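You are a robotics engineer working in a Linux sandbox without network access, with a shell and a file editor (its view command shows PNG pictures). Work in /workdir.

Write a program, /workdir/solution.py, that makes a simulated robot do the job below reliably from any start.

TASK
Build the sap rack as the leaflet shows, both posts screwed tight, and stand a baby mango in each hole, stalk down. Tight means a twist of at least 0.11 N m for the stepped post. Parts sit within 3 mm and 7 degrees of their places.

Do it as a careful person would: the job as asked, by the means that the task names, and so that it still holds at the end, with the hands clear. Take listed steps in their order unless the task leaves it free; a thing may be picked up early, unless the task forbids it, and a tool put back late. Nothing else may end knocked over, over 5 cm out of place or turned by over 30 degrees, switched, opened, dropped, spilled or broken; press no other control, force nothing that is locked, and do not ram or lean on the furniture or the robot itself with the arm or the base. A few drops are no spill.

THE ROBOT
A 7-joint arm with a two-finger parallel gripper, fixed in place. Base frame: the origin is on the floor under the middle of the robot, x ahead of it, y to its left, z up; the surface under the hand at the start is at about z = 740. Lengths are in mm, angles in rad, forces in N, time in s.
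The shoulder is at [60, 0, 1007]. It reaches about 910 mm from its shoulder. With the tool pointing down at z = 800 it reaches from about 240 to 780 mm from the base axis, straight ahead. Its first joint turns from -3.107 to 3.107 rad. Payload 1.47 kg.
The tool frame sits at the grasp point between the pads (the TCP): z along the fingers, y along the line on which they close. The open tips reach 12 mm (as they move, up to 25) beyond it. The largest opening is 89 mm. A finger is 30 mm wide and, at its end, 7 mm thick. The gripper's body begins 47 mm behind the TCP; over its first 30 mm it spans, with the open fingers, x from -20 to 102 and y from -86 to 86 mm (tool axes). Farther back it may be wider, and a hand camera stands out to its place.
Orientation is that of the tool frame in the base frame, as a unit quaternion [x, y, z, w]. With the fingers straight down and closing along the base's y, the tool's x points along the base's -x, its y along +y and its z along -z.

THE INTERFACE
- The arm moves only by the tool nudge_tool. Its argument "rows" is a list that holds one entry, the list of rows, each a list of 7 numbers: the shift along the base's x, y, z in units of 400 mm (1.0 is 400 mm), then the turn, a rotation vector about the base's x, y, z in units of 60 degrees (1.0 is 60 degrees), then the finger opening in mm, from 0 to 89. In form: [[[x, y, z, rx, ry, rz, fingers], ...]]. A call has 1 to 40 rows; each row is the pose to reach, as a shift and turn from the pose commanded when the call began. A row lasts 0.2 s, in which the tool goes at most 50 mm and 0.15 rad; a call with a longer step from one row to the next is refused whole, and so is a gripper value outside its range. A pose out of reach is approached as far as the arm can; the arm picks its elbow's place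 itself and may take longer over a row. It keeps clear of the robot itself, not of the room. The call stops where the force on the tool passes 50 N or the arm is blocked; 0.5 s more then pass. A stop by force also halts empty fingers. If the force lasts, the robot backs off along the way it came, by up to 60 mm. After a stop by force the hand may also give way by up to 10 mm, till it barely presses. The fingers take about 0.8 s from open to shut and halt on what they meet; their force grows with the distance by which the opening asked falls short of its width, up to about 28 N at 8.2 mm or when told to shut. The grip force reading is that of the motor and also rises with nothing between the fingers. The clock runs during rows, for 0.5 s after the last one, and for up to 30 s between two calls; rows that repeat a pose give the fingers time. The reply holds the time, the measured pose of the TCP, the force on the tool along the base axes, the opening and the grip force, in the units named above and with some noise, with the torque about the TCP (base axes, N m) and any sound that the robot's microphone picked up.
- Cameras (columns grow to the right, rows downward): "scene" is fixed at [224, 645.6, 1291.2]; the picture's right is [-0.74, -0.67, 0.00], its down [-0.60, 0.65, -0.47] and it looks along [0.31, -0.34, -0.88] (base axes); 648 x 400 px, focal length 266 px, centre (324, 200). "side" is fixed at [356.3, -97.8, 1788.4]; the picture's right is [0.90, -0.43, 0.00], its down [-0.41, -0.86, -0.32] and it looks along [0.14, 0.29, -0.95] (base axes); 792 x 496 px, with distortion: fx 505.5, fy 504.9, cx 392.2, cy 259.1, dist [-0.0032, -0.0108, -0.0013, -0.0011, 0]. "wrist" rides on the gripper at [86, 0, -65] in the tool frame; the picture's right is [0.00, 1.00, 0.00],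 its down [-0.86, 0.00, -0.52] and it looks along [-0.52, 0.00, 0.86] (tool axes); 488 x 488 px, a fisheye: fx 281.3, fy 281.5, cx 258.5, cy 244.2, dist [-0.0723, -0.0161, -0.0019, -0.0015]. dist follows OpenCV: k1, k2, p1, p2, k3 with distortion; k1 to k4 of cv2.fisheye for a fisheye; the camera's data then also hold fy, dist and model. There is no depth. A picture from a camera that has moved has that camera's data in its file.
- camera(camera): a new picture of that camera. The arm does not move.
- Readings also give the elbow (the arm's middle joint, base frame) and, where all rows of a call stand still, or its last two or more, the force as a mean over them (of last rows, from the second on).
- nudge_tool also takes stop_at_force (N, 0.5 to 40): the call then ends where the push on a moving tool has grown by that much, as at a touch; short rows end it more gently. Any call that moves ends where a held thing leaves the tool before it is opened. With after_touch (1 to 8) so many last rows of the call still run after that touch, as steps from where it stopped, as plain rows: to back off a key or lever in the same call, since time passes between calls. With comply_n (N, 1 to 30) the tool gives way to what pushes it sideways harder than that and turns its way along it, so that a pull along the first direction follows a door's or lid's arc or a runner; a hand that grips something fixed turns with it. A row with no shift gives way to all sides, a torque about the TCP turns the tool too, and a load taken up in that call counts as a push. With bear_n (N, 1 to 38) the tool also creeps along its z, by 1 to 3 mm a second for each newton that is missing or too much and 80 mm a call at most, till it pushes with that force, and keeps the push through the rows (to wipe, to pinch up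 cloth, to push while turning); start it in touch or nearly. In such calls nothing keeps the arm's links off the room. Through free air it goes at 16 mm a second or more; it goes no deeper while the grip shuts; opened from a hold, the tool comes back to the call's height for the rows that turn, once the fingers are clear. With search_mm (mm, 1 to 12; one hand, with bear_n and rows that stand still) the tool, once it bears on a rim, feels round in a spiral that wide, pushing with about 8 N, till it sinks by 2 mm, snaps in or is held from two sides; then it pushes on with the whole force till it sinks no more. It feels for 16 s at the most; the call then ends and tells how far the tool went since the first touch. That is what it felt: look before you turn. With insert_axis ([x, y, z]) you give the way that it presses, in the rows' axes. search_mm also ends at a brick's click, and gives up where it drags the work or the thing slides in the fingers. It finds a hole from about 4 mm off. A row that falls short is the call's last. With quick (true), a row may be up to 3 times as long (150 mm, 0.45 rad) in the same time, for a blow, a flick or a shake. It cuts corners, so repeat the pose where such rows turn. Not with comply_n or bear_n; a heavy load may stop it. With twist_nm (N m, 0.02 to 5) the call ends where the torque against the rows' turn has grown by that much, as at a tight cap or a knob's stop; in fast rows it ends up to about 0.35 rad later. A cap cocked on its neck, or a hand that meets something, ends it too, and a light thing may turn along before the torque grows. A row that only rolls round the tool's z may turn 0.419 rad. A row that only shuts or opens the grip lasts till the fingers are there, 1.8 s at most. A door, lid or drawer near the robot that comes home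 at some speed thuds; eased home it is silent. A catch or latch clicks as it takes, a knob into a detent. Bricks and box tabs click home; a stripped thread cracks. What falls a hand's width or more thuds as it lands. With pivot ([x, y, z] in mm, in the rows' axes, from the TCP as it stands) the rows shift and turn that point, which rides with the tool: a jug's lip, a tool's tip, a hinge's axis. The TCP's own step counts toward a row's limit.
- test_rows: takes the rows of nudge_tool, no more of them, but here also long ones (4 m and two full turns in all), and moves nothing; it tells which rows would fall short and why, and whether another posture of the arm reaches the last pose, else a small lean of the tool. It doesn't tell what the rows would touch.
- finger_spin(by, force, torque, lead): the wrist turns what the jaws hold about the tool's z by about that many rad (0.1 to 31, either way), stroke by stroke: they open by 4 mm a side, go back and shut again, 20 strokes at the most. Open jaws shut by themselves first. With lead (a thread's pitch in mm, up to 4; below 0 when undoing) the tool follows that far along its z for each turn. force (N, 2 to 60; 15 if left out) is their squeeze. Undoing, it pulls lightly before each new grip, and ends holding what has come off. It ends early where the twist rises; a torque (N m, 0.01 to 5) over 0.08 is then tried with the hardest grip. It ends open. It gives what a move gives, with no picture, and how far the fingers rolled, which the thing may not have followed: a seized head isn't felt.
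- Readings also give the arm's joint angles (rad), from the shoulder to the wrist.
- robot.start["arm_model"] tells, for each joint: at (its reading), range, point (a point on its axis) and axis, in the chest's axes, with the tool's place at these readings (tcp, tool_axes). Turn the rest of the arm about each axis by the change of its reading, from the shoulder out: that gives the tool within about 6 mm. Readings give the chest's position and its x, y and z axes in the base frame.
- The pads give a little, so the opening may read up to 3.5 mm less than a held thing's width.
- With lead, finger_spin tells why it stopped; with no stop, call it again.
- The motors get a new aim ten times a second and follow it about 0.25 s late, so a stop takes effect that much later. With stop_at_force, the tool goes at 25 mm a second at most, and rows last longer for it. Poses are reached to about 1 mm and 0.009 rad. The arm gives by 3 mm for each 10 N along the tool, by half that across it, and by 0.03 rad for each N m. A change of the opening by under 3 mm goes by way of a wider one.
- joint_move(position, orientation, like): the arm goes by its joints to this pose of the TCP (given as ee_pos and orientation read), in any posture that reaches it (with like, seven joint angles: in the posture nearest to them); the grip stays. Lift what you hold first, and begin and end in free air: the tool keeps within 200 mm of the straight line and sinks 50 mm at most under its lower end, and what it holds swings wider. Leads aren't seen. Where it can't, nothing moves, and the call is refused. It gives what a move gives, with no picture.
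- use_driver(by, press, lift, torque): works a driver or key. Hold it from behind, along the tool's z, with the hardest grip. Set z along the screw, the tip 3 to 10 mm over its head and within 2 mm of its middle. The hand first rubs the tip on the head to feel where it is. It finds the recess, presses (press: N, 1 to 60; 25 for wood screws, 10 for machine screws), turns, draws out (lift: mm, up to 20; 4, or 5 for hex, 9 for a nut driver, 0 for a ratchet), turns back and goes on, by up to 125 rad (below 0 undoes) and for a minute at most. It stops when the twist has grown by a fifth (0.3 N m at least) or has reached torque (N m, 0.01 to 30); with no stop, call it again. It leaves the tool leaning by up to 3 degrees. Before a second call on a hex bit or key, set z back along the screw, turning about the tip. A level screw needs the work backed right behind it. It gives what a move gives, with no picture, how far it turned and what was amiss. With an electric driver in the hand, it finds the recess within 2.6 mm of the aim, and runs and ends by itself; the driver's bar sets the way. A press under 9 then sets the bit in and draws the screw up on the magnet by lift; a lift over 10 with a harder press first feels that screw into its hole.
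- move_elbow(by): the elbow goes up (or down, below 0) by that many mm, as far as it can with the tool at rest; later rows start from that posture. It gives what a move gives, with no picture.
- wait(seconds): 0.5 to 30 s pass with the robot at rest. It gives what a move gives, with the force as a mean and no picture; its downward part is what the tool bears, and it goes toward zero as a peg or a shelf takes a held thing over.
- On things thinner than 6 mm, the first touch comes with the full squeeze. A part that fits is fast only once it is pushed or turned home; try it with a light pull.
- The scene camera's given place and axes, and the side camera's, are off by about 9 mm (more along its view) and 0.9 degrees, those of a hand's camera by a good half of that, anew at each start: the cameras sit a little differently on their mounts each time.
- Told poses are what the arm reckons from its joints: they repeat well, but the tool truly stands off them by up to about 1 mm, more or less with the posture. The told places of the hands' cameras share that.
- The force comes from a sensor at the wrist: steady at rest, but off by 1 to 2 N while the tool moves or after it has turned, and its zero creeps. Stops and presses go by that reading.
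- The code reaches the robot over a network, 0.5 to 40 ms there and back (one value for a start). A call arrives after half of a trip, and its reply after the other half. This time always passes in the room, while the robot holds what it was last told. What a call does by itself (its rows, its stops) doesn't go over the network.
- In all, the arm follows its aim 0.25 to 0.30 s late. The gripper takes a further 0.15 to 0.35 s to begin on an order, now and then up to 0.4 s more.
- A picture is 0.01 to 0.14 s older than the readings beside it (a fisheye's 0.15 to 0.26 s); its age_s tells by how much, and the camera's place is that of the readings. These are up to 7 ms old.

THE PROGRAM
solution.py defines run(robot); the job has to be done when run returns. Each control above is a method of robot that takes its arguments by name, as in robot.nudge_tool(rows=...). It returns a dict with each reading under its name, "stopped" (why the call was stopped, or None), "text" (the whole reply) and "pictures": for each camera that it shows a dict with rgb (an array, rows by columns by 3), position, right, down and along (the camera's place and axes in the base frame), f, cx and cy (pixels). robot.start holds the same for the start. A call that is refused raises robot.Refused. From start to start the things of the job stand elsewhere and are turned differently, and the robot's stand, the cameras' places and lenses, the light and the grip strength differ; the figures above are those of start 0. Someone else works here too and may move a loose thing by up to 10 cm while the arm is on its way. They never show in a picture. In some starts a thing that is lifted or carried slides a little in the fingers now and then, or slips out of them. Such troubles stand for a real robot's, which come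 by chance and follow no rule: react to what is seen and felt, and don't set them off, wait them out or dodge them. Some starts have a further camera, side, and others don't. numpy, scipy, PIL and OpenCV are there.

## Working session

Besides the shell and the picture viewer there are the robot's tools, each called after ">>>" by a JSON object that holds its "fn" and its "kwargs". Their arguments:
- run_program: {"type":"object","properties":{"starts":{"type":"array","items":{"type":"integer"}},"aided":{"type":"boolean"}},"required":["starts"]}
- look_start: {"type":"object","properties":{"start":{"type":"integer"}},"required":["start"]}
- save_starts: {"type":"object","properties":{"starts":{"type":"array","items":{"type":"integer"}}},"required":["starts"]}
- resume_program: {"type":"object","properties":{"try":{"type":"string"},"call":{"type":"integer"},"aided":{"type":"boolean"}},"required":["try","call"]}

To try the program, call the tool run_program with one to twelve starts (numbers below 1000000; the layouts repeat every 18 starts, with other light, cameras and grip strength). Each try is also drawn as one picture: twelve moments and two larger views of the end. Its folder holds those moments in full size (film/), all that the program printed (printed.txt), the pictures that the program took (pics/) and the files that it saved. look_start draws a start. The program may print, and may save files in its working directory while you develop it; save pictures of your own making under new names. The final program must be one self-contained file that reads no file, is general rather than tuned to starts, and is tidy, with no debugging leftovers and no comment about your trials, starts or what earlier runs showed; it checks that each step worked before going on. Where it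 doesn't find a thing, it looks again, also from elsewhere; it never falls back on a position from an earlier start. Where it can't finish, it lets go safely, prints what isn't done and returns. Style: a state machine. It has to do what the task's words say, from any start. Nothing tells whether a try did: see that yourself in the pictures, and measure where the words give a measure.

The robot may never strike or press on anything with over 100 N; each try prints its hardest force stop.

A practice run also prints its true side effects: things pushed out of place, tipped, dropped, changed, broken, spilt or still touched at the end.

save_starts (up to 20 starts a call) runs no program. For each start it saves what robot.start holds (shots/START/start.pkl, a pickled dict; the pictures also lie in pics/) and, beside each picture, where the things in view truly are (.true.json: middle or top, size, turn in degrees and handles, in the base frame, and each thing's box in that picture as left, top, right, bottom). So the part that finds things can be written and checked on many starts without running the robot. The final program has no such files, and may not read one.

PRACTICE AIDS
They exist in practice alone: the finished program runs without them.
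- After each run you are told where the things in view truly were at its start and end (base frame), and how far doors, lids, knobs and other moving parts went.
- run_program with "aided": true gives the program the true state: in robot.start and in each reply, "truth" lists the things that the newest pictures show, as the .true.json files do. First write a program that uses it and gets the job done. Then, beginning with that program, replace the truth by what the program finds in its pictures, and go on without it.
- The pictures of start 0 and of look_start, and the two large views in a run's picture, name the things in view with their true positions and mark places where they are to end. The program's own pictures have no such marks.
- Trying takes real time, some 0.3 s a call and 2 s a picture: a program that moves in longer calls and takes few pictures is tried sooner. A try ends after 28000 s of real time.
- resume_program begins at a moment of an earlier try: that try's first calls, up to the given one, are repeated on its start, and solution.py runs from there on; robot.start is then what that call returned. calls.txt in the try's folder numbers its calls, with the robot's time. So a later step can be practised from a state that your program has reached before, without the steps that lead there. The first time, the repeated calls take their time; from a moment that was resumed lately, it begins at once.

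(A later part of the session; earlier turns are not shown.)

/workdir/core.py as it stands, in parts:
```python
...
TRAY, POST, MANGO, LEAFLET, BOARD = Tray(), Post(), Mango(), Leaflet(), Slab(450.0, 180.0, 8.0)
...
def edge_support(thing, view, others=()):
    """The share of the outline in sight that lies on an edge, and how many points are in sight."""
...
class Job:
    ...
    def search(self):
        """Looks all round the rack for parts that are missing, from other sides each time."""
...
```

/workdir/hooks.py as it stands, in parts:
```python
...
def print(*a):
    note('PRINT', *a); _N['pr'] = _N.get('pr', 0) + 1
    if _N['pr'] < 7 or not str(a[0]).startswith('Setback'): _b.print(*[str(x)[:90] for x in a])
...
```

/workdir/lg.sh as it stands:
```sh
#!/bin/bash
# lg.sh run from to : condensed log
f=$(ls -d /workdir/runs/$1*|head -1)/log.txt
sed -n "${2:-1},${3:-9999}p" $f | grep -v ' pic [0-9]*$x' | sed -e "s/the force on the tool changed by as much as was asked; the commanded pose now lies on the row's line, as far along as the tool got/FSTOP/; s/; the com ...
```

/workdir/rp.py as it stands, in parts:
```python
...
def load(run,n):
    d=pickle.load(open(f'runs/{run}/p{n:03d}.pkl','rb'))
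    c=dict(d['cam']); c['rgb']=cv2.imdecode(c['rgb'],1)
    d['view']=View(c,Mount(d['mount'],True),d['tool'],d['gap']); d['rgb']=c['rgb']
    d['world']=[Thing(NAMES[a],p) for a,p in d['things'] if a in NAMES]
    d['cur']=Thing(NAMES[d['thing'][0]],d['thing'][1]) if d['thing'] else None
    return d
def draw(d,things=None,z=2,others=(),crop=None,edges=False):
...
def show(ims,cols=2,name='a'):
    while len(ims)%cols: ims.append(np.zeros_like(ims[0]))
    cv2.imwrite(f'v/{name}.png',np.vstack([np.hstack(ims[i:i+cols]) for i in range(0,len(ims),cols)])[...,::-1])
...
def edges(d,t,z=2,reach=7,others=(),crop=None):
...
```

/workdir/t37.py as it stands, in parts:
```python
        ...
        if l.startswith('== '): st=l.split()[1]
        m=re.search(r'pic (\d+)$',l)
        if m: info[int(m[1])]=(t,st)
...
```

>>> {"fn": "run_program", "kwargs": {"starts": [160293,673258,948191,902778,76238,302698,140898,586237,899474,532042,558884,770436]}}

```text
start 160293: the program ran to its end; ended at 1007 s after 586 calls; force stops 0; side effects: none; picture: runs/026_start160293/film.png
truly, at the start (base frame, mm): rest rail middle [345.0, -210.0, 765.0], turned -90.0 degrees; guide rail middle [590.0, -210.0, 765.0], turned -90.0 degrees; baby mango middle [577.0, 128.0, 771.0], turned -82.0 degrees; baby mango middle [457.0, 177.0, 771.0], turned 5.0 degrees; baby mango middle [347.0, 113.0, 771.0], turned 82.0 degrees; baby mango middle [681.0, -501.0, 763.0], turned 86.0 degrees; baby mango middle [368.0, -553.0, 771.0], turned -102.0 degrees; stepped post middle [465.0, 99.0, 799.0], turned -110.0 degrees; stepped post middle [529.0, -499.0, 799.0], turned 94.0 degrees
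truly, at the end (base frame, mm): rest rail middle [460.0, -210.0, 783.0], turned -90.0 degrees; guide rail middle [460.0, -210.0, 841.0], turned -90.0 degrees; baby mango middle [460.0, -134.0, 821.0], turned 92.0 degrees; baby mango middle [461.0, -287.0, 820.0], turned -62.0 degrees; baby mango middle [460.0, -211.0, 820.0], turned -44.0 degrees; baby mango middle [461.0, -362.0, 821.0], turned -93.0 degrees; baby mango middle [459.0, -58.0, 821.0], turned 68.0 degrees; stepped post middle [460.0, -2.0, 803.0], turned -107.0 degrees; stepped post middle [460.0, -418.0, 803.0], turned 98.0 degrees; drip tray middle [460.0, -210.0, 756.0], turned -90.0 degrees; sap rack board middle [460.0, -210.0, 749.0], turned -90.0 degrees; sap rack leaflet middle [779.0, -168.0, 873.0], turned -86.0 degrees
Setback: a move ended early (stopped in row 6: the held thing left the tool; the commanded
Setback: the baby mango slipped out.
The sap rack is built and filled.

start 673258: the program ran to its end; ended at 1255 s after 738 calls; force stops 0; side effects: none; picture: runs/026_start673258/film.png
truly, at the start (base frame, mm): rest rail middle [291.0, -165.0, 760.0], turned 91.0 degrees; guide rail middle [590.0, -160.0, 765.0], turned -90.0 degrees; baby mango middle [577.0, 178.0, 771.0], turned -82.0 degrees; baby mango middle [457.0, 227.0, 771.0], turned 5.0 degrees; baby mango middle [348.0, 163.0, 771.0], turned 82.0 degrees; baby mango middle [568.0, -498.0, 771.0], turned 95.0 degrees; baby mango middle [367.0, -503.0, 771.0], turned -102.0 degrees; stepped post middle [732.0, 189.0, 753.0], turned 115.0 degrees; stepped post middle [343.0, -598.0, 799.0], turned -157.0 degrees; drip tray middle [460.0, -160.0, 756.0], turned -90.0 degrees; sap rack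 board middle [460.0, -160.0, 749.0], turned -90.0 degrees; sap rack leaflet middle [777.0, -160.0, 873.0], turned -95.0 degrees
truly, at the end (base frame, mm): rest rail middle [459.0, -161.0, 783.0], turned -90.0 degrees; guide rail middle [460.0, -160.0, 841.0], turned -90.0 degrees; baby mango middle [460.0, -161.0, 821.0], turned 93.0 degrees; baby mango middle [461.0, -314.0, 821.0], turned -96.0 degrees; baby mango middle [459.0, -238.0, 819.0], turned -48.0 degrees; baby mango middle [461.0, -9.0, 821.0], turned 89.0 degrees; baby mango middle [461.0, -84.0, 821.0], turned 124.0 degrees; stepped post middle [459.0, 48.0, 803.0], turned -75.0 degrees; stepped post middle [459.0, -368.0, 803.0], turned -123.0 degrees; drip tray middle [459.0, -160.0, 756.0], turned -90.0 degrees; sap rack board middle [460.0, -160.0, 749.0], turned -90.0 degrees; sap rack leaflet middle [777.0, -160.0, 873.0], turned -95.0 degrees
Setback: the baby mango slipped out.
The sap rack is built and filled.

start 948191: the program ran to its end; ended at 1004 s after 563 calls; force stops 0; side effects: none; picture: runs/026_start948191/film.png
truly, at the start (base frame, mm): rest rail middle [345.0, 90.0, 765.0], turned -90.0 degrees; guide rail middle [590.0, 90.0, 765.0], turned -90.0 degrees; baby mango middle [666.0, 469.0, 765.0], turned -34.0 degrees; baby mango middle [457.0, 477.0, 771.0], turned 5.0 degrees; baby mango middle [348.0, 413.0, 771.0], turned 82.0 degrees; baby mango middle [568.0, -248.0, 771.0], turned 95.0 degrees; baby mango middle [368.0, -253.0, 771.0], turned -102.0 degrees; stepped post middle [442.0, 398.0, 799.0], turned 67.0 degrees; stepped post middle [733.0, -217.0, 791.0], turned -16.0 degrees
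truly, at the end (base frame, mm): rest rail middle [460.0, 90.0, 783.0], turned -90.0 degrees; guide rail middle [459.0, 90.0, 841.0], turned -90.0 degrees; baby mango middle [459.0, -60.0, 820.0], turned 109.0 degrees; baby mango middle [458.0, 14.0, 820.0], turned 43.0 degrees; baby mango middle [459.0, 168.0, 820.0], turned -87.0 degrees; baby mango middle [460.0, 92.0, 820.0], turned 152.0 degrees; baby mango middle [458.0, 242.0, 821.0], turned -51.0 degrees; stepped post middle [460.0, 298.0, 803.0], turned 70.0 degrees; stepped post middle [459.0, -118.0, 803.0], turned -13.0 degrees; drip tray middle [459.0, 90.0, 756.0], turned -90.0 degrees; sap rack board middle [460.0, 90.0, 749.0], turned -90.0 degrees; sap rack leaflet middle [771.0, 40.0, 873.0], turned -85.0 degrees
The sap rack is built and filled.

start 902778: the program ran to its end; ended at 1125 s after 629 calls; force stops 0; side effects: none; picture: runs/026_start902778/film.png
truly, at the start (base frame, mm): rest rail middle [428.0, 272.0, 765.0], turned -45.0 degrees; guide rail middle [601.0, 446.0, 765.0], turned -45.0 degrees; baby mango middle [401.0, 762.0, 764.0], turned -13.0 degrees; baby mango middle [233.0, 625.0, 771.0], turned 50.0 degrees; baby mango middle [201.0, 502.0, 771.0], turned 127.0 degrees; baby mango middle [881.0, 282.0, 765.0], turned 54.0 degrees; baby mango middle [686.0, 46.0, 771.0], turned -57.0 degrees; stepped post middle [130.0, 573.0, 799.0], turned -163.0 degrees; stepped post middle [593.0, 35.0, 799.0], turned -45.0 degrees; drip tray middle [509.0, 354.0, 756.0], turned -45.0 degrees
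truly, at the end (base frame, mm): rest rail middle [507.0, 354.0, 783.0], turned -45.0 degrees; guide rail middle [508.0, 354.0, 841.0], turned -45.0 degrees; baby mango middle [402.0, 462.0, 820.0], turned -99.0 degrees; baby mango middle [507.0, 353.0, 821.0], turned -45.0 degrees; baby mango middle [616.0, 245.0, 820.0], turned -126.0 degrees; baby mango middle [455.0, 408.0, 821.0], turned -98.0 degrees; baby mango middle [562.0, 300.0, 821.0], turned -48.0 degrees; stepped post middle [361.0, 501.0, 803.0], turned -176.0 degrees; stepped post middle [655.0, 207.0, 803.0], turned -29.0 degrees; drip tray middle [508.0, 354.0, 756.0], turned -45.0 degrees; sap rack board middle [509.0, 354.0, 749.0], turned -45.0 degrees; sap rack leaflet middle [740.0, 575.0, 873.0], turned -39.0 degrees
Setback: the fingers missed the baby mango.
The sap rack is built and filled.

start 76238: the program ran to its end; ended at 1259 s after 724 calls; force stops 0; side effects: none; picture: runs/026_start76238/film.png
truly, at the start (base frame, mm): rest rail middle [356.0, -178.0, 765.0], turned -88.0 degrees; guide rail middle [590.0, -160.0, 765.0], turned -90.0 degrees; baby mango middle [674.0, 202.0, 764.0], turned -40.0 degrees; baby mango middle [457.0, 227.0, 771.0], turned 5.0 degrees; baby mango middle [348.0, 163.0, 771.0], turned 82.0 degrees; baby mango middle [568.0, -498.0, 771.0], turned 95.0 degrees; baby mango middle [367.0, -503.0, 771.0], turned -102.0 degrees; stepped post middle [404.0, 378.0, 753.0], turned 174.0 degrees; stepped post middle [540.0, -596.0, 799.0], turned 129.0 degrees; drip tray middle [460.0, -160.0, 756.0], turned -90.0 degrees; sap rack board middle [460.0, -160.0, 749.0], turned -90.0 degrees
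truly, at the end (base frame, mm): rest rail middle [459.0, -161.0, 783.0], turned 90.0 degrees; guide rail middle [459.0, -160.0, 841.0], turned -90.0 degrees; baby mango middle [458.0, -238.0, 820.0], turned 86.0 degrees; baby mango middle [459.0, -161.0, 820.0], turned -55.0 degrees; baby mango middle [458.0, -85.0, 820.0], turned 87.0 degrees; baby mango middle [458.0, -313.0, 820.0], turned -74.0 degrees; baby mango middle [459.0, -8.0, 820.0], turned 65.0 degrees; stepped post middle [459.0, 48.0, 803.0], turned -32.0 degrees; stepped post middle [459.0, -368.0, 803.0], turned 99.0 degrees; drip tray middle [459.0, -160.0, 756.0], turned -90.0 degrees; sap rack board middle [460.0, -160.0, 749.0], turned -90.0 degrees; sap rack leaflet middle [791.0, -220.0, 873.0], turned -81.0 degrees
Setback: a move ended early (stopped in row 24: the force on the tool changed by as much a
Setback: a move ended early (stopped in row 25: the force on the tool changed by as much a
Setback: a move ended early (stopped in row 24: the force on the tool changed by as much a
Setback: the rack is not seen under the hand.
The sap rack is built and filled.

start 302698: the program ran to its end; ended at 1049 s after 607 calls; force stops 0; side effects: none; picture: runs/026_start302698/film.png
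truly, at the start (base frame, mm): rest rail middle [271.0, 244.0, 765.0], turned 137.0 degrees; guide rail middle [460.0, 445.0, 765.0], turned -45.0 degrees; baby mango middle [282.0, 804.0, 763.0], turned -35.0 degrees; baby mango middle [92.0, 625.0, 771.0], turned 50.0 degrees; baby mango middle [60.0, 502.0, 771.0], turned 127.0 degrees; baby mango middle [751.0, 269.0, 763.0], turned 174.0 degrees; baby mango middle [545.0, 46.0, 771.0], turned -57.0 degrees; stepped post middle [257.0, 626.0, 799.0], turned -143.0 degrees; stepped post middle [682.0, 107.0, 799.0], turned 133.0 degrees; drip tray middle [368.0, 354.0, 756.0], turned -45.0 degrees; sap rack board middle [368.0, 354.0, 749.0], turned -45.0 degrees
truly, at the end (base frame, mm): rest rail middle [369.0, 353.0, 783.0], turned 135.0 degrees; guide rail middle [369.0, 352.0, 841.0], turned -45.0 degrees; baby mango middle [262.0, 460.0, 821.0], turned -43.0 degrees; baby mango middle [370.0, 352.0, 820.0], turned -93.0 degrees; baby mango middle [424.0, 299.0, 820.0], turned -98.0 degrees; baby mango middle [316.0, 405.0, 820.0], turned -85.0 degrees; baby mango middle [477.0, 245.0, 820.0], turned -22.0 degrees; stepped post middle [222.0, 500.0, 803.0], turned -156.0 degrees; stepped post middle [516.0, 206.0, 803.0], turned 148.0 degrees; drip tray middle [369.0, 353.0, 756.0], turned -45.0 degrees; sap rack board middle [368.0, 354.0, 749.0], turned -45.0 degrees; sap rack leaflet middle [533.0, 635.0, 873.0], turned -47.0 degrees
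The sap rack is built and filled.

start 140898: the program ran to its end; ended at 1008 s after 573 calls; force stops 0; side effects: none; picture: runs/026_start140898/film.png
truly, at the start (base frame, mm): rest rail middle [392.0, 308.0, 765.0], turned -45.0 degrees; guide rail middle [566.0, 481.0, 765.0], turned -45.0 degrees; baby mango middle [317.0, 710.0, 771.0], turned -37.0 degrees; baby mango middle [198.0, 661.0, 771.0], turned 50.0 degrees; baby mango middle [166.0, 538.0, 771.0], turned 127.0 degrees; baby mango middle [830.0, 346.0, 763.0], turned -141.0 degrees; baby mango middle [651.0, 81.0, 771.0], turned -57.0 degrees; stepped post middle [97.0, 617.0, 799.0], turned 119.0 degrees; stepped post middle [709.0, 207.0, 799.0], turned -162.0 degrees
truly, at the end (base frame, mm): rest rail middle [473.0, 389.0, 783.0], turned -45.0 degrees; guide rail middle [474.0, 389.0, 841.0], turned -45.0 degrees; baby mango middle [420.0, 442.0, 821.0], turned -53.0 degrees; baby mango middle [472.0, 389.0, 820.0], turned -49.0 degrees; baby mango middle [582.0, 281.0, 820.0], turned -106.0 degrees; baby mango middle [365.0, 497.0, 820.0], turned -49.0 degrees; baby mango middle [525.0, 334.0, 821.0], turned -12.0 degrees; stepped post middle [326.0, 536.0, 803.0], turned 108.0 degrees; stepped post middle [620.0, 242.0, 803.0], turned -144.0 degrees; drip tray middle [473.0, 389.0, 756.0], turned -45.0 degrees; sap rack board middle [474.0, 389.0, 749.0], turned -45.0 degrees; sap rack leaflet middle [641.0, 679.0, 873.0], turned -51.0 degrees
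Setback: the baby mango slipped out.
The sap rack is built and filled.

start 586237: the program ran to its end; ended at 1115 s after 650 calls; force stops 0; side effects: none; picture: runs/026_start586237/film.png
truly, at the start (base frame, mm): rest rail middle [357.0, 272.0, 765.0], turned -45.0 degrees; guide rail middle [530.0, 445.0, 765.0], turned -45.0 degrees; baby mango middle [282.0, 675.0, 771.0], turned -37.0 degrees; baby mango middle [163.0, 625.0, 771.0], turned 50.0 degrees; baby mango middle [131.0, 502.0, 771.0], turned 127.0 degrees; baby mango middle [754.0, 191.0, 771.0], turned 140.0 degrees; baby mango middle [616.0, 46.0, 771.0], turned -57.0 degrees; stepped post middle [471.0, 778.0, 791.0], turned -113.0 degrees; stepped post middle [694.0, 81.0, 799.0], turned 146.0 degrees; drip tray middle [438.0, 354.0, 756.0], turned -45.0 degrees; sap rack board middle [438.0, 354.0, 749.0], turned -45.0 degrees; sap rack leaflet middle [695.0, 581.0, 873.0], turned -40.0 degrees
truly, at the end (base frame, mm): rest rail middle [439.0, 352.0, 783.0], turned -45.0 degrees; guide rail middle [439.0, 352.0, 841.0], turned -45.0 degrees; baby mango middle [494.0, 297.0, 820.0], turned -8.0 degrees; baby mango middle [333.0, 460.0, 821.0], turned -56.0 degrees; baby mango middle [438.0, 351.0, 820.0], turned -50.0 degrees; baby mango middle [549.0, 245.0, 821.0], turned -77.0 degrees; baby mango middle [385.0, 406.0, 820.0], turned -77.0 degrees; stepped post middle [292.0, 500.0, 803.0], turned -95.0 degrees; stepped post middle [586.0, 206.0, 803.0], turned 165.0 degrees; drip tray middle [439.0, 353.0, 756.0], turned -45.0 degrees; sap rack board middle [438.0, 354.0, 749.0], turned -45.0 degrees; sap rack leaflet middle [695.0, 581.0, 873.0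], turned -40.0 degrees
Setback: the stepped post may have been moved.
Setback: the baby mango slipped out.
The sap rack is built and filled.

start 899474: the program ran to its end; ended at 1074 s after 621 calls; force stops 0; side effects: none; picture: runs/026_start899474/film.png
truly, at the start (base frame, mm): rest rail middle [397.0, 182.0, 762.0], turned 142.0 degrees; guide rail middle [566.0, 410.0, 765.0], turned -45.0 degrees; baby mango middle [317.0, 640.0, 771.0], turned -37.0 degrees; baby mango middle [198.0, 590.0, 771.0], turned 50.0 degrees; baby mango middle [166.0, 467.0, 771.0], turned 127.0 degrees; baby mango middle [789.0, 156.0, 771.0], turned 140.0 degrees; baby mango middle [651.0, 11.0, 771.0], turned -57.0 degrees; stepped post middle [93.0, 687.0, 753.0], turned -166.0 degrees; stepped post middle [565.0, -26.0, 799.0], turned 40.0 degrees; drip tray middle [474.0, 318.0, 756.0], turned -45.0 degrees; sap rack board middle [474.0, 318.0, 749.0], turned -45.0 degrees
truly, at the end (base frame, mm): rest rail middle [472.0, 318.0, 783.0], turned 135.0 degrees; guide rail middle [473.0, 319.0, 841.0], turned -45.0 degrees; baby mango middle [364.0, 425.0, 820.0], turned -47.0 degrees; baby mango middle [528.0, 265.0, 821.0], turned -57.0 degrees; baby mango middle [473.0, 318.0, 820.0], turned -84.0 degrees; baby mango middle [581.0, 210.0, 820.0], turned -4.0 degrees; baby mango middle [420.0, 371.0, 820.0], turned -103.0 degrees; stepped post middle [326.0, 465.0, 803.0], turned -46.0 degrees; stepped post middle [620.0, 171.0, 803.0], turned 57.0 degrees; drip tray middle [473.0, 318.0, 756.0], turned -45.0 degrees; sap rack board middle [474.0, 318.0, 749.0], turned -45.0 degrees; sap rack leaflet middle [718.0, 548.0, 873.0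], turned -44.0 degrees
The sap rack is built and filled.

start 532042: the program ran to its end; ended at 1111 s after 658 calls; force stops 0; side effects: none; picture: runs/026_start532042/film.png
truly, at the start (base frame, mm): rest rail middle [357.0, 202.0, 765.0], turned -45.0 degrees; guide rail middle [530.0, 375.0, 765.0], turned -45.0 degrees; baby mango middle [282.0, 604.0, 771.0], turned -37.0 degrees; baby mango middle [163.0, 555.0, 771.0], turned 50.0 degrees; baby mango middle [131.0, 432.0, 771.0], turned 127.0 degrees; baby mango middle [754.0, 120.0, 771.0], turned 140.0 degrees; baby mango middle [616.0, -25.0, 771.0], turned -57.0 degrees; stepped post middle [351.0, 708.0, 753.0], turned 127.0 degrees; stepped post middle [785.0, 282.0, 791.0], turned 100.0 degrees; drip tray middle [438.0, 283.0, 756.0], turned -45.0 degrees; sap rack board middle [438.0, 283.0, 749.0], turned -45.0 degrees
truly, at the end (base frame, mm): rest rail middle [438.0, 283.0, 783.0], turned -45.0 degrees; guide rail middle [438.0, 283.0, 841.0], turned -45.0 degrees; baby mango middle [492.0, 229.0, 820.0], turned -8.0 degrees; baby mango middle [439.0, 282.0, 820.0], turned -9.0 degrees; baby mango middle [383.0, 337.0, 820.0], turned -56.0 degrees; baby mango middle [546.0, 175.0, 821.0], turned -47.0 degrees; baby mango middle [330.0, 389.0, 820.0], turned -51.0 degrees; stepped post middle [586.0, 136.0, 803.0], turned 97.0 degrees; stepped post middle [291.0, 430.0, 803.0], turned 86.0 degrees; drip tray middle [438.0, 283.0, 756.0], turned -45.0 degrees; sap rack board middle [438.0, 283.0, 749.0], turned -45.0 degrees; sap rack leaflet middle [588.0, 591.0, 873.0], turned -46.0 degrees
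Setback: the stepped post may have been moved.
Setback: the baby mango slipped out.
The sap rack is built and filled.

start 558884: the program ran to its end; ended at 993 s after 576 calls; force stops 0; side effects: none; picture: runs/026_start558884/film.png
truly, at the start (base frame, mm): rest rail middle [463.0, 166.0, 765.0], turned -45.0 degrees; guide rail middle [636.0, 340.0, 765.0], turned -45.0 degrees; baby mango middle [388.0, 569.0, 771.0], turned -37.0 degrees; baby mango middle [269.0, 519.0, 771.0], turned 50.0 degrees; baby mango middle [237.0, 396.0, 771.0], turned 127.0 degrees; baby mango middle [860.0, 85.0, 771.0], turned 140.0 degrees; baby mango middle [722.0, -60.0, 771.0], turned -57.0 degrees; stepped post middle [166.0, 460.0, 799.0], turned 59.0 degrees; stepped post middle [824.0, -97.0, 799.0], turned 139.0 degrees
truly, at the end (base frame, mm): rest rail middle [543.0, 247.0, 783.0], turned -45.0 degrees; guide rail middle [544.0, 247.0, 841.0], turned -45.0 degrees; baby mango middle [651.0, 139.0, 821.0], turned -45.0 degrees; baby mango middle [545.0, 246.0, 820.0], turned 35.0 degrees; baby mango middle [598.0, 193.0, 820.0], turned -98.0 degrees; baby mango middle [437.0, 354.0, 820.0], turned -88.0 degrees; baby mango middle [489.0, 300.0, 820.0], turned -65.0 degrees; stepped post middle [396.0, 395.0, 803.0], turned 48.0 degrees; stepped post middle [690.0, 101.0, 803.0], turned -174.0 degrees; drip tray middle [543.0, 248.0, 756.0], turned -45.0 degrees; sap rack board middle [544.0, 248.0, 749.0], turned -45.0 degrees; sap rack leaflet middle [738.0, 521.0, 873.0], turned -45.0 degrees
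Setback: the stepped post may have been moved.
The sap rack is built and filled.

start 770436: the program ran to its end; ended at 995 s after 569 calls; force stops 0; side effects: none; picture: runs/026_start770436/film.png
truly, at the start (base frame, mm): rest rail middle [428.0, 202.0, 765.0], turned -45.0 degrees; guide rail middle [601.0, 375.0, 765.0], turned -45.0 degrees; baby mango middle [353.0, 604.0, 771.0], turned -37.0 degrees; baby mango middle [233.0, 555.0, 771.0], turned 50.0 degrees; baby mango middle [201.0, 432.0, 771.0], turned 127.0 degrees; baby mango middle [824.0, 121.0, 771.0], turned 140.0 degrees; baby mango middle [686.0, -25.0, 771.0], turned -57.0 degrees; stepped post middle [460.0, 656.0, 791.0], turned 76.0 degrees; stepped post middle [734.0, 109.0, 799.0], turned -45.0 degrees; drip tray middle [509.0, 283.0, 756.0], turned -45.0 degrees; sap rack board middle [509.0, 283.0, 749.0], turned -45.0 degrees
truly, at the end (base frame, mm): rest rail middle [509.0, 283.0, 783.0], turned -45.0 degrees; guide rail middle [508.0, 282.0, 841.0], turned -45.0 degrees; baby mango middle [456.0, 336.0, 820.0], turned -85.0 degrees; baby mango middle [562.0, 228.0, 821.0], turned -28.0 degrees; baby mango middle [615.0, 174.0, 820.0], turned -27.0 degrees; baby mango middle [401.0, 389.0, 821.0], turned -40.0 degrees; baby mango middle [509.0, 283.0, 820.0], turned -39.0 degrees; stepped post middle [362.0, 429.0, 803.0], turned 63.0 degrees; stepped post middle [656.0, 135.0, 803.0], turned -28.0 degrees; drip tray middle [509.0, 282.0, 756.0], turned -45.0 degrees; sap rack board middle [509.0, 283.0, 749.0], turned -45.0 degrees; sap rack leaflet middle [744.0, 534.0, 873.0], turned -36.0 degrees
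The sap rack is built and filled.
```

```bash
cd /workdir; ls runs/026_start160293 runs/026_start160293/film | grep -v '^p[0-9]\|^s_' | tr '\n' ' '; for r in 160293 673258 140898 586237 532042; do echo; echo "-- $r"; n=$(grep -n 'slipped out' runs/026_start$r/log.txt | head -1 | cut -d: -f1); W=150 ./lg.sh 026_start$r $((n-17)) $((n+12)) | grep -v ' pic ' | cut -c1-140 | awk 'NR<19 || />|==|PRINT/'; done
```

```text
runs/026_start160293: calls.txt film film.png log.txt pics printed.txt solution.py  runs/026_start160293/film: 00_0s.png 01_27s.png 02_70s.png 03_94s.png 04_192s.png 05_238s.png 06_368s.png 07_454s.png 08_561s.png 09_691s.png 10_855s.png 11_1007s.png 
-- 160293
 #508 joint_ t904 [ 455.2 -197.3 957.8] F[-1. 3. 0.2] g88.8/0.1 dq0.00 J[-0.5 -0.1 0. 2.2 0. 1.1 0.6] 
 >check_mango mango [ 462.4 -208. 819.4] y-99.0 e-82.2 lk0.88
 >rack p tray [ 460.8 -210.8 755. ] y-89.9 e-0.0 lk0.93 local [-2.8 1.7 72.4] [1.2 7.7]
== grasp after #510
 #511 nudge_ t909 [ 454.9 -197.4 957.8] F[-1.2 3.3 0.1] g52.8/0.1 
 #512 joint_ t910 [ 462.2 -203.7 947.1] F[-1.5 3.9 0.4] g52.8/0.0 dq0.01 J[-0.5 -0. 0. 2.1 0. 1. 0. ] 
 #515 nudge_ t914 [ 462. -203.6 908.8] F[ 0.2 -0.4 0. ] g52.8/0.0 sf5 
 #518 nudge_ t919 [ 462.5 -203.9 862.1] F[0.1 0.4 0. ] g52.8/0.0 sf5 
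 #519 nudge_ t920 [ 462.7 -204. 862.6] F[ 0.3 -0.1 1.2] g43.2/5.8 
 >grasp mango [ 462.2 -208.4 819.3] y-102.0 e-81.3 lk0.89
== straighten after #520
 #521 nudge_ t923 [ 462.9 -204. 867.4] F[-0.2 0. -1.3] g42.4/3.4 
 #522 nudge_ t925 [ 459.3 -212.6 871.3] F[ 0. -0.4 0.2] g40.8/0.5 stopped in row 6: the held thing left the tool 
 >straighten mango [ 462.2 -208.4 819.3] y-102.0 e-81.3 lk0.89
PRINT Setback: the baby mango slipped out.
== recover after #522
 #523 nudge_ t926 [ 459.2 -212.3 871.3] F[-0.1 -0.4 0.4] g40.8/0.0 
 #524 nudge_ t928 [ 462.3 -203.3 947.4] F[0.3 0.1 0. ] g40.8/0.2 
== find_dropped after #524

-- 673258
 #395 joint_ t755 [ 471.8 -138.6 957.4] F[ 0.1 -0.1 -0.5] g88.8/0.1 dq0.06 J[-0.3 -0. 0.1 2.1 -0.3 1.2 -1.1] 
 >check_mango mango [ 462.4 -161.4 820.9] y117.8 e-84.0 lk0.86
 >rack p tray [ 459.9 -160.9 754.8] y-90.0 e0.0 lk0.93 local [ 0.5 2.5 74.1] [ 2.8 -5.3]
== grasp after #397
 #398 nudge_ t759 [ 471.8 -138.8 957.5] F[ 0.1 0. -0.1] g60.1/0.1 
 #399 joint_ t761 [ 463.5 -169.3 946.4] F[0.1 0.1 0.4] g60.1/0.0 dq0.03 J[-0.4 -0.1 -0. 2.2 0. 1.1 -0.4] 
 #402 nudge_ t764 [ 464.1 -167.6 908.6] F[-0.1 -0.1 0.1] g60.1/0.1 sf5 
 #405 nudge_ t769 [ 464.2 -165.5 861.9] F[ 0. 0.1 -0.2] g60.1/0.0 sf5 
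 #406 nudge_ t771 [ 464.2 -165.5 862.1] F[0.2 0.4 0.5] g45.6/4.4 
 >grasp mango [ 462.5 -161.8 820.8] y121.5 e-84.1 lk0.87
== straighten after #407
 #408 nudge_ t774 [ 464.8 -165.3 867.7] F[ 0. 0.4 -0.9] g45.2/2.9 
 #409 nudge_ t775 [ 461.1 -163.7 869.2] F[-0.5 -0.1 0.1] g47.2/0.0 stopped in row 4: the held thing left the tool 
 >straighten mango [ 462.5 -161.8 820.8] y121.5 e-84.1 lk0.87
PRINT Setback: the baby mango slipped out.
== recover after #409
 #410 nudge_ t776 [ 461.2 -163.5 869.2] F[0.1 0.1 0.1] g47.2/0.1 
 #411 nudge_ t778 [ 463.8 -169.5 946.8] F[ 0. -0.1 -0.1] g47.2/0.1 
== find_dropped after #411

-- 140898
 >check_mango mango [578.7 281.5 819.1] y-43.7 e-82.1 lk0.77
 >rack p tray [474. 388.7 754.8] y-44.9 e-0.0 lk0.96 local [149.8 -2.1 72.4] [-5.7 5.5]
== grasp after #531
 #532 nudge_ t949 [570.1 299.9 956.6] F[ 0.6 0.1 -0.5] g59.9/0.2 
 #533 joint_ t950 [576.4 284.1 945.3] F[-0.3 0.7 -0.2] g59.9/0.0 dq0.01 J[ 0.5 0.4 -0. 1.6 0. 1.2 -0.6] 
 #536 nudge_ t954 [576.5 284.8 906.8] F[-0.1 0.2 0.2] g59.9/0.0 sf5 
 #539 nudge_ t959 [577.1 284.6 860.3] F[ 0.3 0.1 -0.1] g59.9/0.0 sf5 
 #540 nudge_ t961 [577.3 284.7 860.7] F[ 0.4 -0.5 1.6] g44.8/6.7 
 >grasp mango [579.1 281.7 819.2] y-43.4 e-81.9 lk0.92
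== straighten after #541
 #542 nudge_ t964 [577.4 284.4 865.6] F[ 0.3 -0.5 -1.5] g44.0/5.2 
 #543 nudge_ t965 [583. 281.7 868.5] F[ 0.6 -0.3 -1.1] g43.1/2.9 
 #544 nudge_ t967 [585. 280.4 866.8] F[ 0.4 0. -0.5] g42.8/2.8 stopped in row 4: the held thing left the tool 
 #545 nudge_ t968 [585.3 280.5 866.6] F[0.2 0. 0.2] g42.8/2.2 sf1.2 stopped in row 3: FSTOP 
 >straighten mango [579.1 281.7 819.2] y-43.4 e-81.9 lk0.92
PRINT Setback: the baby mango slipped out.
== recover after #545
 #546 nudge_ t970 [584.8 280. 867.2] F[ 0.3 -0.2 0.3] g43.1/1.0 
== find_dropped after #547

-- 586237
 #527 joint_ t950 [536. 237.6 958.7] F[ 1.3 -1.6 0.7] g88.7/0.0 dq0.01 J[ 0.5 0.2 0. 1.8 -0. 1.1 -0.1] 
 >check_mango mango [551.4 248.7 819.1] y-107.6 e-77.9 lk0.85
 >rack p tray [439.7 352.9 754.8] y-45.0 e-0.0 lk0.88 local [152.7 5.4 72.3] [ 3.6 11.5]
== grasp after #529
 #530 nudge_ t955 [535.8 237.7 958.5] F[ 1.2 -1.8 0.6] g59.9/0.1 
 #531 joint_ t956 [552. 254.2 944.6] F[ 1.2 -1.6 0.3] g59.9/0.1 dq0.01 J[ 0.4 0.3 0. 1.7 -0. 1.1 -0.2] 
 #534 nudge_ t959 [552.2 253. 907.4] F[0.1 0.1 0.1] g59.9/0.1 sf5 
 #537 nudge_ t964 [551.7 252.9 859.6] F[-0.1 0. 0.3] g59.9/0.1 sf5 
 #538 nudge_ t966 [551.7 252.8 859.8] F[ 0.4 -0.4 0.5] g46.8/4.8 
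 >grasp mango [551.5 248.4 819.4] y-107.2 e-78.1 lk0.98
== straighten after #539
 #540 nudge_ t968 [551.2 252.8 865.2] F[ 0. -0.2 -1.3] g46.4/3.5 
 #541 nudge_ t970 [546.1 242.2 869.3] F[-0.4 0. 0. ] g48.1/0.0 stopped in row 8: the held thing left the tool 
 >straighten mango [551.5 248.4 819.4] y-107.2 e-78.1 lk0.98
PRINT Setback: the baby mango slipped out.
== recover after #541
 #542 nudge_ t972 [546.1 242.3 869.3] F[-0.4 -0. 0. ] g48.1/0.0 
 #543 nudge_ t974 [551.8 254. 944.9] F[-0.5 -0.1 0. ] g48.1/0.1 
== find_dropped after #543

-- 532042
 #471 joint_ t842 [462.6 281.6 955.3] F[0.5 0.2 0.1] g88.3/0.0 dq0.05 J[0.5 0.3 0.1 1.7 0.1 1.4 0.5] 
 >check_mango mango [440. 287.6 817.7] y-92.8 e-78.1 lk0.81
 >rack p tray [437.8 281.6 753.6] y-45.0 e-0.0 lk0.92 local [-2.7 5.8 72.2] [ 0.6 11.8]
== grasp after #473
 #474 nudge_ t847 [462.6 281.2 955.1] F[ 0. 0.4 -0.2] g59.5/0.0 
 #475 joint_ t848 [438.7 292.6 943.8] F[0.3 0.3 0. ] g59.5/0.0 dq0.12 J[ 0.5 0.1 0.1 2. -0. 1. 0. ] 
 #478 nudge_ t851 [439.2 292.8 905.6] F[-0.1 -0.1 0. ] g59.5/0.1 sf5 
 #481 nudge_ t856 [439.5 292.4 858.2] F[0.2 0.1 0.2] g59.5/0.1 sf5 
 #482 nudge_ t858 [439.8 292.4 858.9] F[ 0.7 -0.3 0.9] g46.8/5.7 
 >grasp mango [440.4 287.1 817.9] y-90.0 e-76.6 lk0.99
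== straighten after #483
 #484 nudge_ t861 [439.7 292.5 864.2] F[ 0.5 -0.5 -1.5] g46.1/3.1 
 #485 nudge_ t863 [436.8 276.5 867.1] F[ 0.5 -0.3 -1.5] g45.6/2.0 
 >straighten mango [440.4 287.1 817.9] y-90.0 e-76.6 lk0.99
PRINT Setback: the baby mango slipped out.
== recover after #485
 #486 nudge_ t865 [437.2 276.8 867.5] F[ 0.2 -0.2 -0.1] g45.1/0.2 
 #487 nudge_ t867 [438.7 292.7 943.6] F[0. 0.1 0.2] g45.1/0.0 
== find_dropped after #487
```

```bash
cd /workdir && cat > t41.py <<'E'
import re,glob,sys
rows=[]
for pre in sys.argv[1:]:
  for f in sorted(glob.glob('runs/'+pre+'*/log.txt')):
    L=open(f).read().split('\n')
    g=lambda l:tuple(map(float,re.search(r' g([\d.]+)/([\d.]+)',l).groups()))
    z=lambda l:float(re.findall(r'-?[\d.]+',l[l.index('['):l.index(']')])[2])
    for i,l in enumerate(L):
        if l.startswith('== straighten'):
            a=[m for m in L[i-8:i] if 'nudge' in m]; b=[]
            for m in L[i+1:]:
                if 'nudge' not in m: break
                b.append(m)
            n=sum('stop_at' not in m for m in a[-3:][next((k for k in range(len(a[-3:])-1,-1,-1) if 'stop_at' in a[-3:][k]),0):])
            rows.append((g(a[-1])[1],f"{f[5:20]} z{z(a[-1]):.0f} n{n} g{g(a[-1])} -> "+' '.join('%.1f/%.1f'%g(m) for m in b[:4])))
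for r in sorted(rows): print(r[1])
E
python3 t41.py 024 026 | awk 'NR<32 || NR%3==0'
```

```text
024_start31/log z866 n1 g(43.1, 4.3) -> 43.1/5.6 43.1/5.6 43.1/5.0 43.1/5.7
026_start673258 z862 n1 g(45.6, 4.4) -> 45.2/2.9 47.2/0.0
026_start532042 z861 n1 g(44.4, 4.7) -> 44.4/4.3 44.4/5.2 44.4/5.0 44.4/5.0
026_start586237 z860 n1 g(46.8, 4.8) -> 46.4/3.5 48.1/0.0
024_start46/log z867 n1 g(42.0, 4.9) -> 42.0/6.1 42.0/5.0 42.0/4.9 42.0/4.5
026_start302698 z863 n1 g(43.5, 4.9) -> 43.5/5.5 43.5/5.1 43.5/4.8 43.2/5.0
024_start46/log z862 n1 g(44.4, 5.0) -> 44.4/4.7 44.4/5.1 44.4/4.3 44.4/4.7
026_start586237 z865 n1 g(43.9, 5.0) -> 43.9/4.8 43.9/5.0 43.9/4.9 43.9/4.0
024_start40/log z863 n1 g(44.8, 5.1) -> 44.8/4.7 44.8/4.7 44.8/5.0 44.8/5.0
026_start558884 z861 n1 g(44.8, 5.4) -> 44.8/5.3 44.8/5.3 44.8/5.3 44.8/5.6
026_start899474 z862 n1 g(43.7, 5.4) -> 41.7/1.5 51.5/0.1 51.5/0.1
026_start586237 z864 n1 g(43.2, 5.5) -> 43.2/5.4 43.2/5.9 43.2/5.8 43.2/6.4
026_start558884 z865 n1 g(41.6, 5.6) -> 41.6/5.5 41.6/5.3 41.6/5.4 41.6/5.1
026_start586237 z864 n1 g(44.5, 5.6) -> 44.5/5.5 44.5/4.8 44.5/5.4 43.9/5.5
026_start532042 z859 n1 g(46.8, 5.7) -> 46.1/3.1 45.6/2.0
024_start42/log z863 n1 g(44.5, 5.8) -> 44.5/5.7 44.5/6.1 44.5/5.8 44.5/5.8
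026_start160293 z863 n1 g(43.2, 5.8) -> 42.4/3.4 40.8/0.5
026_start302698 z865 n1 g(42.9, 5.8) -> 42.9/5.6 42.9/5.6 42.9/5.4 42.9/5.6
026_start673258 z866 n1 g(43.5, 5.8) -> 43.5/6.3 43.5/5.7 43.5/6.5 43.5/6.1
026_start770436 z863 n1 g(43.6, 5.8) -> 43.6/6.6 43.6/6.4 43.6/5.9 43.6/6.9
024_start46/log z865 n1 g(43.2, 5.9) -> 43.2/5.8 43.2/5.4 43.2/5.9 43.2/5.6
026_start140898 z862 n1 g(44.8, 6.0) -> 44.8/5.7 44.8/5.6 44.8/5.3 44.5/4.8
026_start948191 z863 n1 g(42.0, 6.0) -> 42.0/6.1 42.0/5.8 42.0/6.1 42.0/5.3
024_start40/log z864 n1 g(43.3, 6.2) -> 43.7/6.3 43.7/6.3 43.7/6.3 43.3/6.2
026_start302698 z864 n1 g(44.5, 6.2) -> 44.5/6.7 44.5/6.4 44.5/6.1 44.5/6.7
026_start586237 z860 n1 g(45.5, 6.2) -> 45.5/6.0 45.5/6.1 45.5/6.2 45.5/5.4
026_start160293 z864 n1 g(44.4, 6.3) -> 44.4/6.2 44.4/6.3 44.4/5.8 44.4/5.8
026_start770436 z864 n1 g(42.8, 6.3) -> 42.8/6.5 42.8/6.7 42.8/6.3 42.8/6.3
026_start948191 z859 n1 g(46.4, 6.4) -> 46.4/5.9 46.4/5.8 46.4/5.5 46.4/5.9
024_start46/log z865 n1 g(44.4, 6.5) -> 44.4/6.2 44.4/6.0 44.4/6.2 44.4/6.2
026_start302698 z864 n1 g(43.5, 6.6) -> 43.5/6.2 43.5/6.3 43.5/6.7 43.5/6.5
026_start899474 z862 n1 g(44.8, 6.6) -> 44.8/6.4 44.8/6.4 44.8/6.1 44.8/6.5
026_start899474 z861 n1 g(45.6, 6.7) -> 45.6/6.9 45.6/7.3 45.1/7.1 45.1/7.1
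026_start902778 z862 n1 g(45.5, 6.8) -> 45.5/7.2 45.5/6.8 45.5/7.2 45.5/7.3
024_start23/log z862 n1 g(44.8, 7.1) -> 44.8/6.6 44.8/6.4 44.8/6.8 44.8/7.2
026_start140898 z860 n1 g(46.5, 7.5) -> 46.5/7.9 46.5/7.6 46.5/7.4 46.5/7.6
024_start31/log z864 n1 g(43.1, 7.7) -> 43.1/7.8 43.1/8.6 43.1/8.1 43.1/8.3
026_start76238/ z861 n1 g(43.5, 7.9) -> 44.0/9.0 44.0/8.1 44.0/8.2 43.5/8.0
026_start902778 z860 n1 g(44.4, 8.1) -> 44.1/6.2 44.1/6.3 44.1/5.7 44.1/6.1
026_start673258 z862 n1 g(44.8, 9.0) -> 44.8/9.0 44.8/9.5 44.8/9.0 44.8/9.3
026_start770436 z862 n2 g(43.2, 10.1) -> 43.2/9.4 43.2/9.9 43.2/9.5 43.2/10.0
```

```bash
cd /workdir && for r in 160293 76238; do grep -n -B9 'ended early\|not seen under' runs/026_start$r/log.txt | grep -v ' pic ' | sed 's/the force on the tool changed.*/FSTOP/' | cut -c1-150; done | head -70; grep -B22 'fingers missed' runs/026_start902778/log.txt | grep -v ' pic ' | cut -c1-150
```

```text
209-  #169 joint_ t423 [ 590.2 -211.1  841. ] F[ 0.3 -0.4 -0.5] g88.8/0.0 dq0.01 J[-0.4  0.5 -0.   1.8  0.   0.9  1.2]   
211-  #172 nudge_ t426 [ 590.6 -210.8  810.2] F[-0.4 -0.1  0.2] g88.8/0.1 {'stop_at_force': 5}  
213-  #175 nudge_ t431 [ 590.8 -210.   771.5] F[-0.4  0.3 -0.2] g88.8/0.1 {'stop_at_force': 5}  
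214-  #176 nudge_ t433 [ 590.7 -210.   771.6] F[-0.5  0.2  0.2] g78.0/28.0   
215-  #177 nudge_ t434 [ 590.9 -209.7  785.5] F[-0.3  0.2 -1.3] g78.0/27.6 {'stop_at_force': 4.5}  
216-  #178 nudge_ t437 [ 590.5 -211.   841.6] F[ 0.2  0.1 -0.3] g0.0/20.2  stopped in row 6: the held thing left the tool; the commanded pose is now t
217-   >grasp e rail [ 590.6 -210.6  763.6] y90.0 e0.1 lk0.99
218:PRINT Setback: a move ended early (stopped in row 6: the held thing left the tool; the commanded pose is now the measured one).
233-   plan cost 6.5 slant 0 roll -0 cam True pull None
234-== grasp after #190
235-  #191 nudge_ t441 [ 421.5 -141.5  940.7] F[ 0.7  0.1 -0.9] g75.7/0.2   
236-  #192 joint_ t443 [ 355.9 -140.9  896.2] F[ 0.2  0.1 -0.6] g75.7/0.0 dq0.01 J[-0.4 -0.4 -0.   2.6 -0.   0.9 -2.1]   
238-  #195 nudge_ t447 [ 356.5 -140.7  840.2] F[ 0.  -0.1 -0.1] g75.7/0.0 {'stop_at_force': 5}  
240-  #198 nudge_ t454 [ 355.9 -140.9  774. ] F[-0.6  0.2  0.6] g75.7/0.0 {'stop_at_force': 5} stopped in row 24: FSTOP
241-   >grasp t rail [ 357.3 -178.9  764. ] y92.0 e-0.1 lk0.81
242:PRINT Setback: a move ended early (stopped in row 24: FSTOP
--
253-   plan cost 9.0 slant 0 roll 0 cam False pull None
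254-== grasp after #206
255-  #207 nudge_ t467 [ 421.2 -215.4  940.5] F[ 0.6  0.4 -0.1] g75.7/0.0   
256-  #208 joint_ t469 [ 356.1 -140.7  897.8] F[0.2 0.  0.4] g75.7/0.2 dq0.00 J[-0.4 -0.4  0.   2.6  0.   0.9  1.1]   
258-  #211 nudge_ t473 [ 356. -141.  841.] F[0.1 0.  0.4] g75.7/0.1 {'stop_at_force': 5}  
260-  #214 nudge_ t480 [ 356.6 -140.7  774.1] F[ 0.4 -0.2 -0.3] g75.7/0.1 {'stop_at_force': 5} stopped in row 25: FSTOP
261-   >grasp t rail [ 357.4 -178.7  764. ] y92.0 e-0.2 lk0.97
262:PRINT Setback: a move ended early (stopped in row 25: FSTOP
--
273-   plan cost 12.0 slant 0 roll 0 cam False pull None
274-== grasp after #222
275-  #223 nudge_ t492 [ 420.6 -141.5  941. ] F[ 0.7 -0.1 -0.4] g75.7/0.0   
276-  #224 joint_ t495 [354.2 -88.7 896.4] F[-0.3 -0.1 -0.4] g75.7/0.0 dq0.02 J[-0.3 -0.5  0.   2.7  0.   0.9  1.2]   
278-  #227 nudge_ t499 [354.4 -88.3 840.6] F[-0.2 -0.4 -0.1] g75.7/0.1 {'stop_at_force': 5}  
280-  #230 nudge_ t506 [354.3 -88.4 774. ] F[-0.6  0.3  1.7] g75.7/0.3 {'stop_at_force': 5} stopped in row 24: FSTOP
281-   >grasp t rail [ 357.3 -178.4  763.8] y92.0 e-0.1 lk0.99
282:PRINT Setback: a move ended early (stopped in row 24: FSTOP
--
687-   inhand [ 3.7  0.8 15.5] [-4.4 -0.6  0.1]
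688-  #580 joint_move REFUSED it found no way there; nothing moved {'position': [603.7675114394012, -326.8730158977132, 975.4206895892676], 'orientati
689-  #581 joint_ t1050 [ 599.5 -389.6  924.3] F[ 0.  -0.4 -1.4] g51.2/11.9 dq0.01 J[-1.   0.8  0.3  1.2  0.6  1.2 -1.8]   
690-  #582 joint_ t1052 [ 603.5 -326.9  975.5] F[ 0.   0.4 -1.7] g51.2/11.5 dq0.02 J[-1.   0.5  0.2  1.7  1.2  1.1 -1.1]   
691-  #583 joint_ t1055 [ 444.8 -311.5  956. ] F[-1.6  0.7 -1.9] g51.2/12.4 dq0.01 J[-0.9 -0.1  0.   2.6  2.3  0.9  0.4]   
693-   >see_in_hand  mango [ 459.1 -314.9  949.4] y-172.0 e-84.6 lk0.68
694-   inhand [ 3.7  0.8 15.5] [-4.4 -0.6  0.1]
695-   goal [ 459.3 -315.   859.6] p tray [ 460.1 -161.9  754.2] y-90.1 e0.0 lk0.06
696:PRINT Setback: the rack is not seen under the hand.
   >rack p tray [508.8 354.3 754.9] y-45.1 e0.0 lk0.95 local [-75.    0.4  73.6] [1.6 4.7]
== choose after #426
== locate after #426
  #427 nudge_ t820 [448.1 394.4 958.6] F[0.4 0.6 0.3] g88.9/0.0   
  #428 joint_ t823 [322.3 625.8 866.6] F[-0.5  0.7 -0.2] g88.9/0.1 dq0.05 J[ 1.3  0.7 -0.1  2.1  0.3 -0.6 -0.1]   
  #431 joint_ t827 [374.8 714.6 873.6] F[-0.2  0.8  0.4] g88.9/0.1 dq0.01 J[ 1.2  1.  -0.1  0.9  0.   0.9  0.1]   
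   >locate  mango [402.2 761.6 763.2] y-13.2 e-0.4 lk0.90
   plan cost 42.2 slant 48 roll -0 cam True pull [ -45.  -100.4   11. ]
== grasp after #433
  #434 nudge_ t834 [374.7 714.6 873.3] F[0.1 0.7 0.2] g86.1/0.0   
  #435 joint_ t836 [394.2 754.3 856.4] F[ 0.1  0.9 -0.4] g86.1/0.1 dq0.01 J[ 1.5  1.2 -0.5  0.9 -0.6  0.6  1.5]   
  #438 nudge_ t839 [393.6 754.7 817.4] F[0.3 0.1 0.3] g86.1/0.1 {'stop_at_force': 5}  
  #441 nudge_ t844 [392.6 754.  771.2] F[-0.1  0.1 -0.7] g86.1/0.0 {'stop_at_force': 5}  
  #442 nudge_ t846 [392.4 754.2 771.3] F[-0.1  0.1 -0.3] g71.0/0.7   
  #444 nudge_ t849 [393.3 754.1 771.2] F[-0.1 -0.1  0.1] g67.2/0.1   
  #446 nudge_ t851 [393.3 754.  771.3] F[ 0.2 -0.5  0.4] g63.7/0.3   
  #447 nudge_ t853 [393.3 754.  771.3] F[ 0.2 -0.5  0.2] g85.8/0.0   
   >grasp  mango [402.  761.5 763.8] y-13.2 e-0.6 lk0.97
PRINT Setback: the fingers missed the baby mango.
```

```bash
cd /workdir && python3 - <<'E'
from rp import *
import re
ims=[]
L=open('runs/026_start76238/log.txt').read(); n=int(re.findall(r'pic (\d+)',L[:L.index('not seen under')])[-1])
d=load('026_start76238',n); W=d['world']; print([(t.shape.name,edge_support(t,d['view'],W+[d['cur']])) for t in W if t.shape is not MANGO]); ims.append(draw(d,W,1,W+[d['cur']]))
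for r in ('586237','532042','558884'):
    L=open(f'runs/026_start{r}/log.txt').read(); n=int(re.findall(r'pic (\d+)',L[:L.index('may have been')])[-1])
    d=load('026_start'+r,n); print(r,n,edge_support(d['cur'],d['view'],d['world'])); ims.append(edges(d,d['cur'],2,4,d['world'],(d['cur'].middle,244)))
show(ims)
E
W=130 ./lg.sh 026_start160293 218 262 | grep -v ' pic \|joint_'
```

```text
[('drip tray', (0.0, 0)), ('leaflet', (0.20956294238567352, 108)), ('stepped post', (0.0, 0)), ('stepped post', (0.0, 0)), ('rest rail', (0.0, 0)), ('guide rail', (0.07757370173931122, 20))]
586237 22 (0.29400894045829773, 14)
532042 19 (0.42736420035362244, 15)
558884 21 (0.28390079736709595, 13)
PRINT Setback: a move ended early (stopped in row 6: the held thing left the tool).
== recover after #178
 #179 nudge_ t438 [ 590.5 -211. 841.7] F[ 0.1 0.1 -0.4] g0.0/22.8 
== find_dropped after #179
 #180 nudge_ t440 [ 590.5 -210.9 841.7] F[ 0.1 0.1 -0.3] g88.8/0.1 
 mount [-5.1 1. 3.1] [-0.1 -0.2 0.6]
 p tray [ 461. -210.2 755. ] y-89.8 e0.0 lk0.86
 eaflet [ 781.6 -168.2 873.6] y-85.8 e0.0 lk0.91
 slab [698.5 422.1 740. ] y88.4 e-0.0 lk0.33
 mango [ 369. -554.4 771.6] y-103.0 e-0.3 lk0.93
 mango [347.3 113. 768.6] y82.6 e3.3 lk0.87
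 mango [577.6 127.8 770.2] y-82.6 e8.1 lk0.86
 mango [457.4 176.7 770.4] y4.4 e8.2 lk0.87
 mango [ 681.1 -502.9 764.3] y88.4 e12.5 lk0.68
 d post [460.3 -2.2 801.9] y94.5 e90.0 lk0.94
 d post [ 461.6 -418.2 802.1] y94.5 e90.0 lk1.00
 t rail [ 461. -210.2 782. ] y-89.8 e0.0 lk0.95
 e rail [ 592.6 -210.8 763.7] y90.8 e-0.0 lk0.99
== choose after #189
== locate after #189
 #190 nudge_ t454 [502. -58.2 896.5] F[ 0.6 1.7 -1.8] g88.8/0.1 
 >locate e rail [ 592.9 -210.7 763.7] y90.8 e0.0 lk0.98
 plan cost 4.5 slant 0 roll -0 cam True pull None
== grasp after #196
 #197 nudge_ t461 [ 584.4 -224.7 955.7] F[ 0.2 -0.3 -0.5] g88.8/0.1 
 #201 nudge_ t465 [ 592.8 -211. 810.7] F[-0.2 0.2 0.5] g88.8/0.1 sf5 
 #204 nudge_ t470 [ 592.3 -211. 771.6] F[ 0.3 -0.2 -0.3] g88.8/0.0 sf5 
 #205 nudge_ t472 [ 592.3 -211.1 771.7] F[ 0.3 -0.2 -0.2] g78.0/27.3 
 #206 nudge_ t473 [ 591.9 -211. 785.4] F[-0.7 0.2 -1.2] g78.0/26.9 sf4.5 
 #207 nudge_ t475 [ 592.3 -210.3 842.5] F[-0.4 0. -1.2] g78.0/27.5 
 >grasp e rail [ 592.5 -210.8 763.6] y90.8 e0.1 lk0.99
== carry after #207
```

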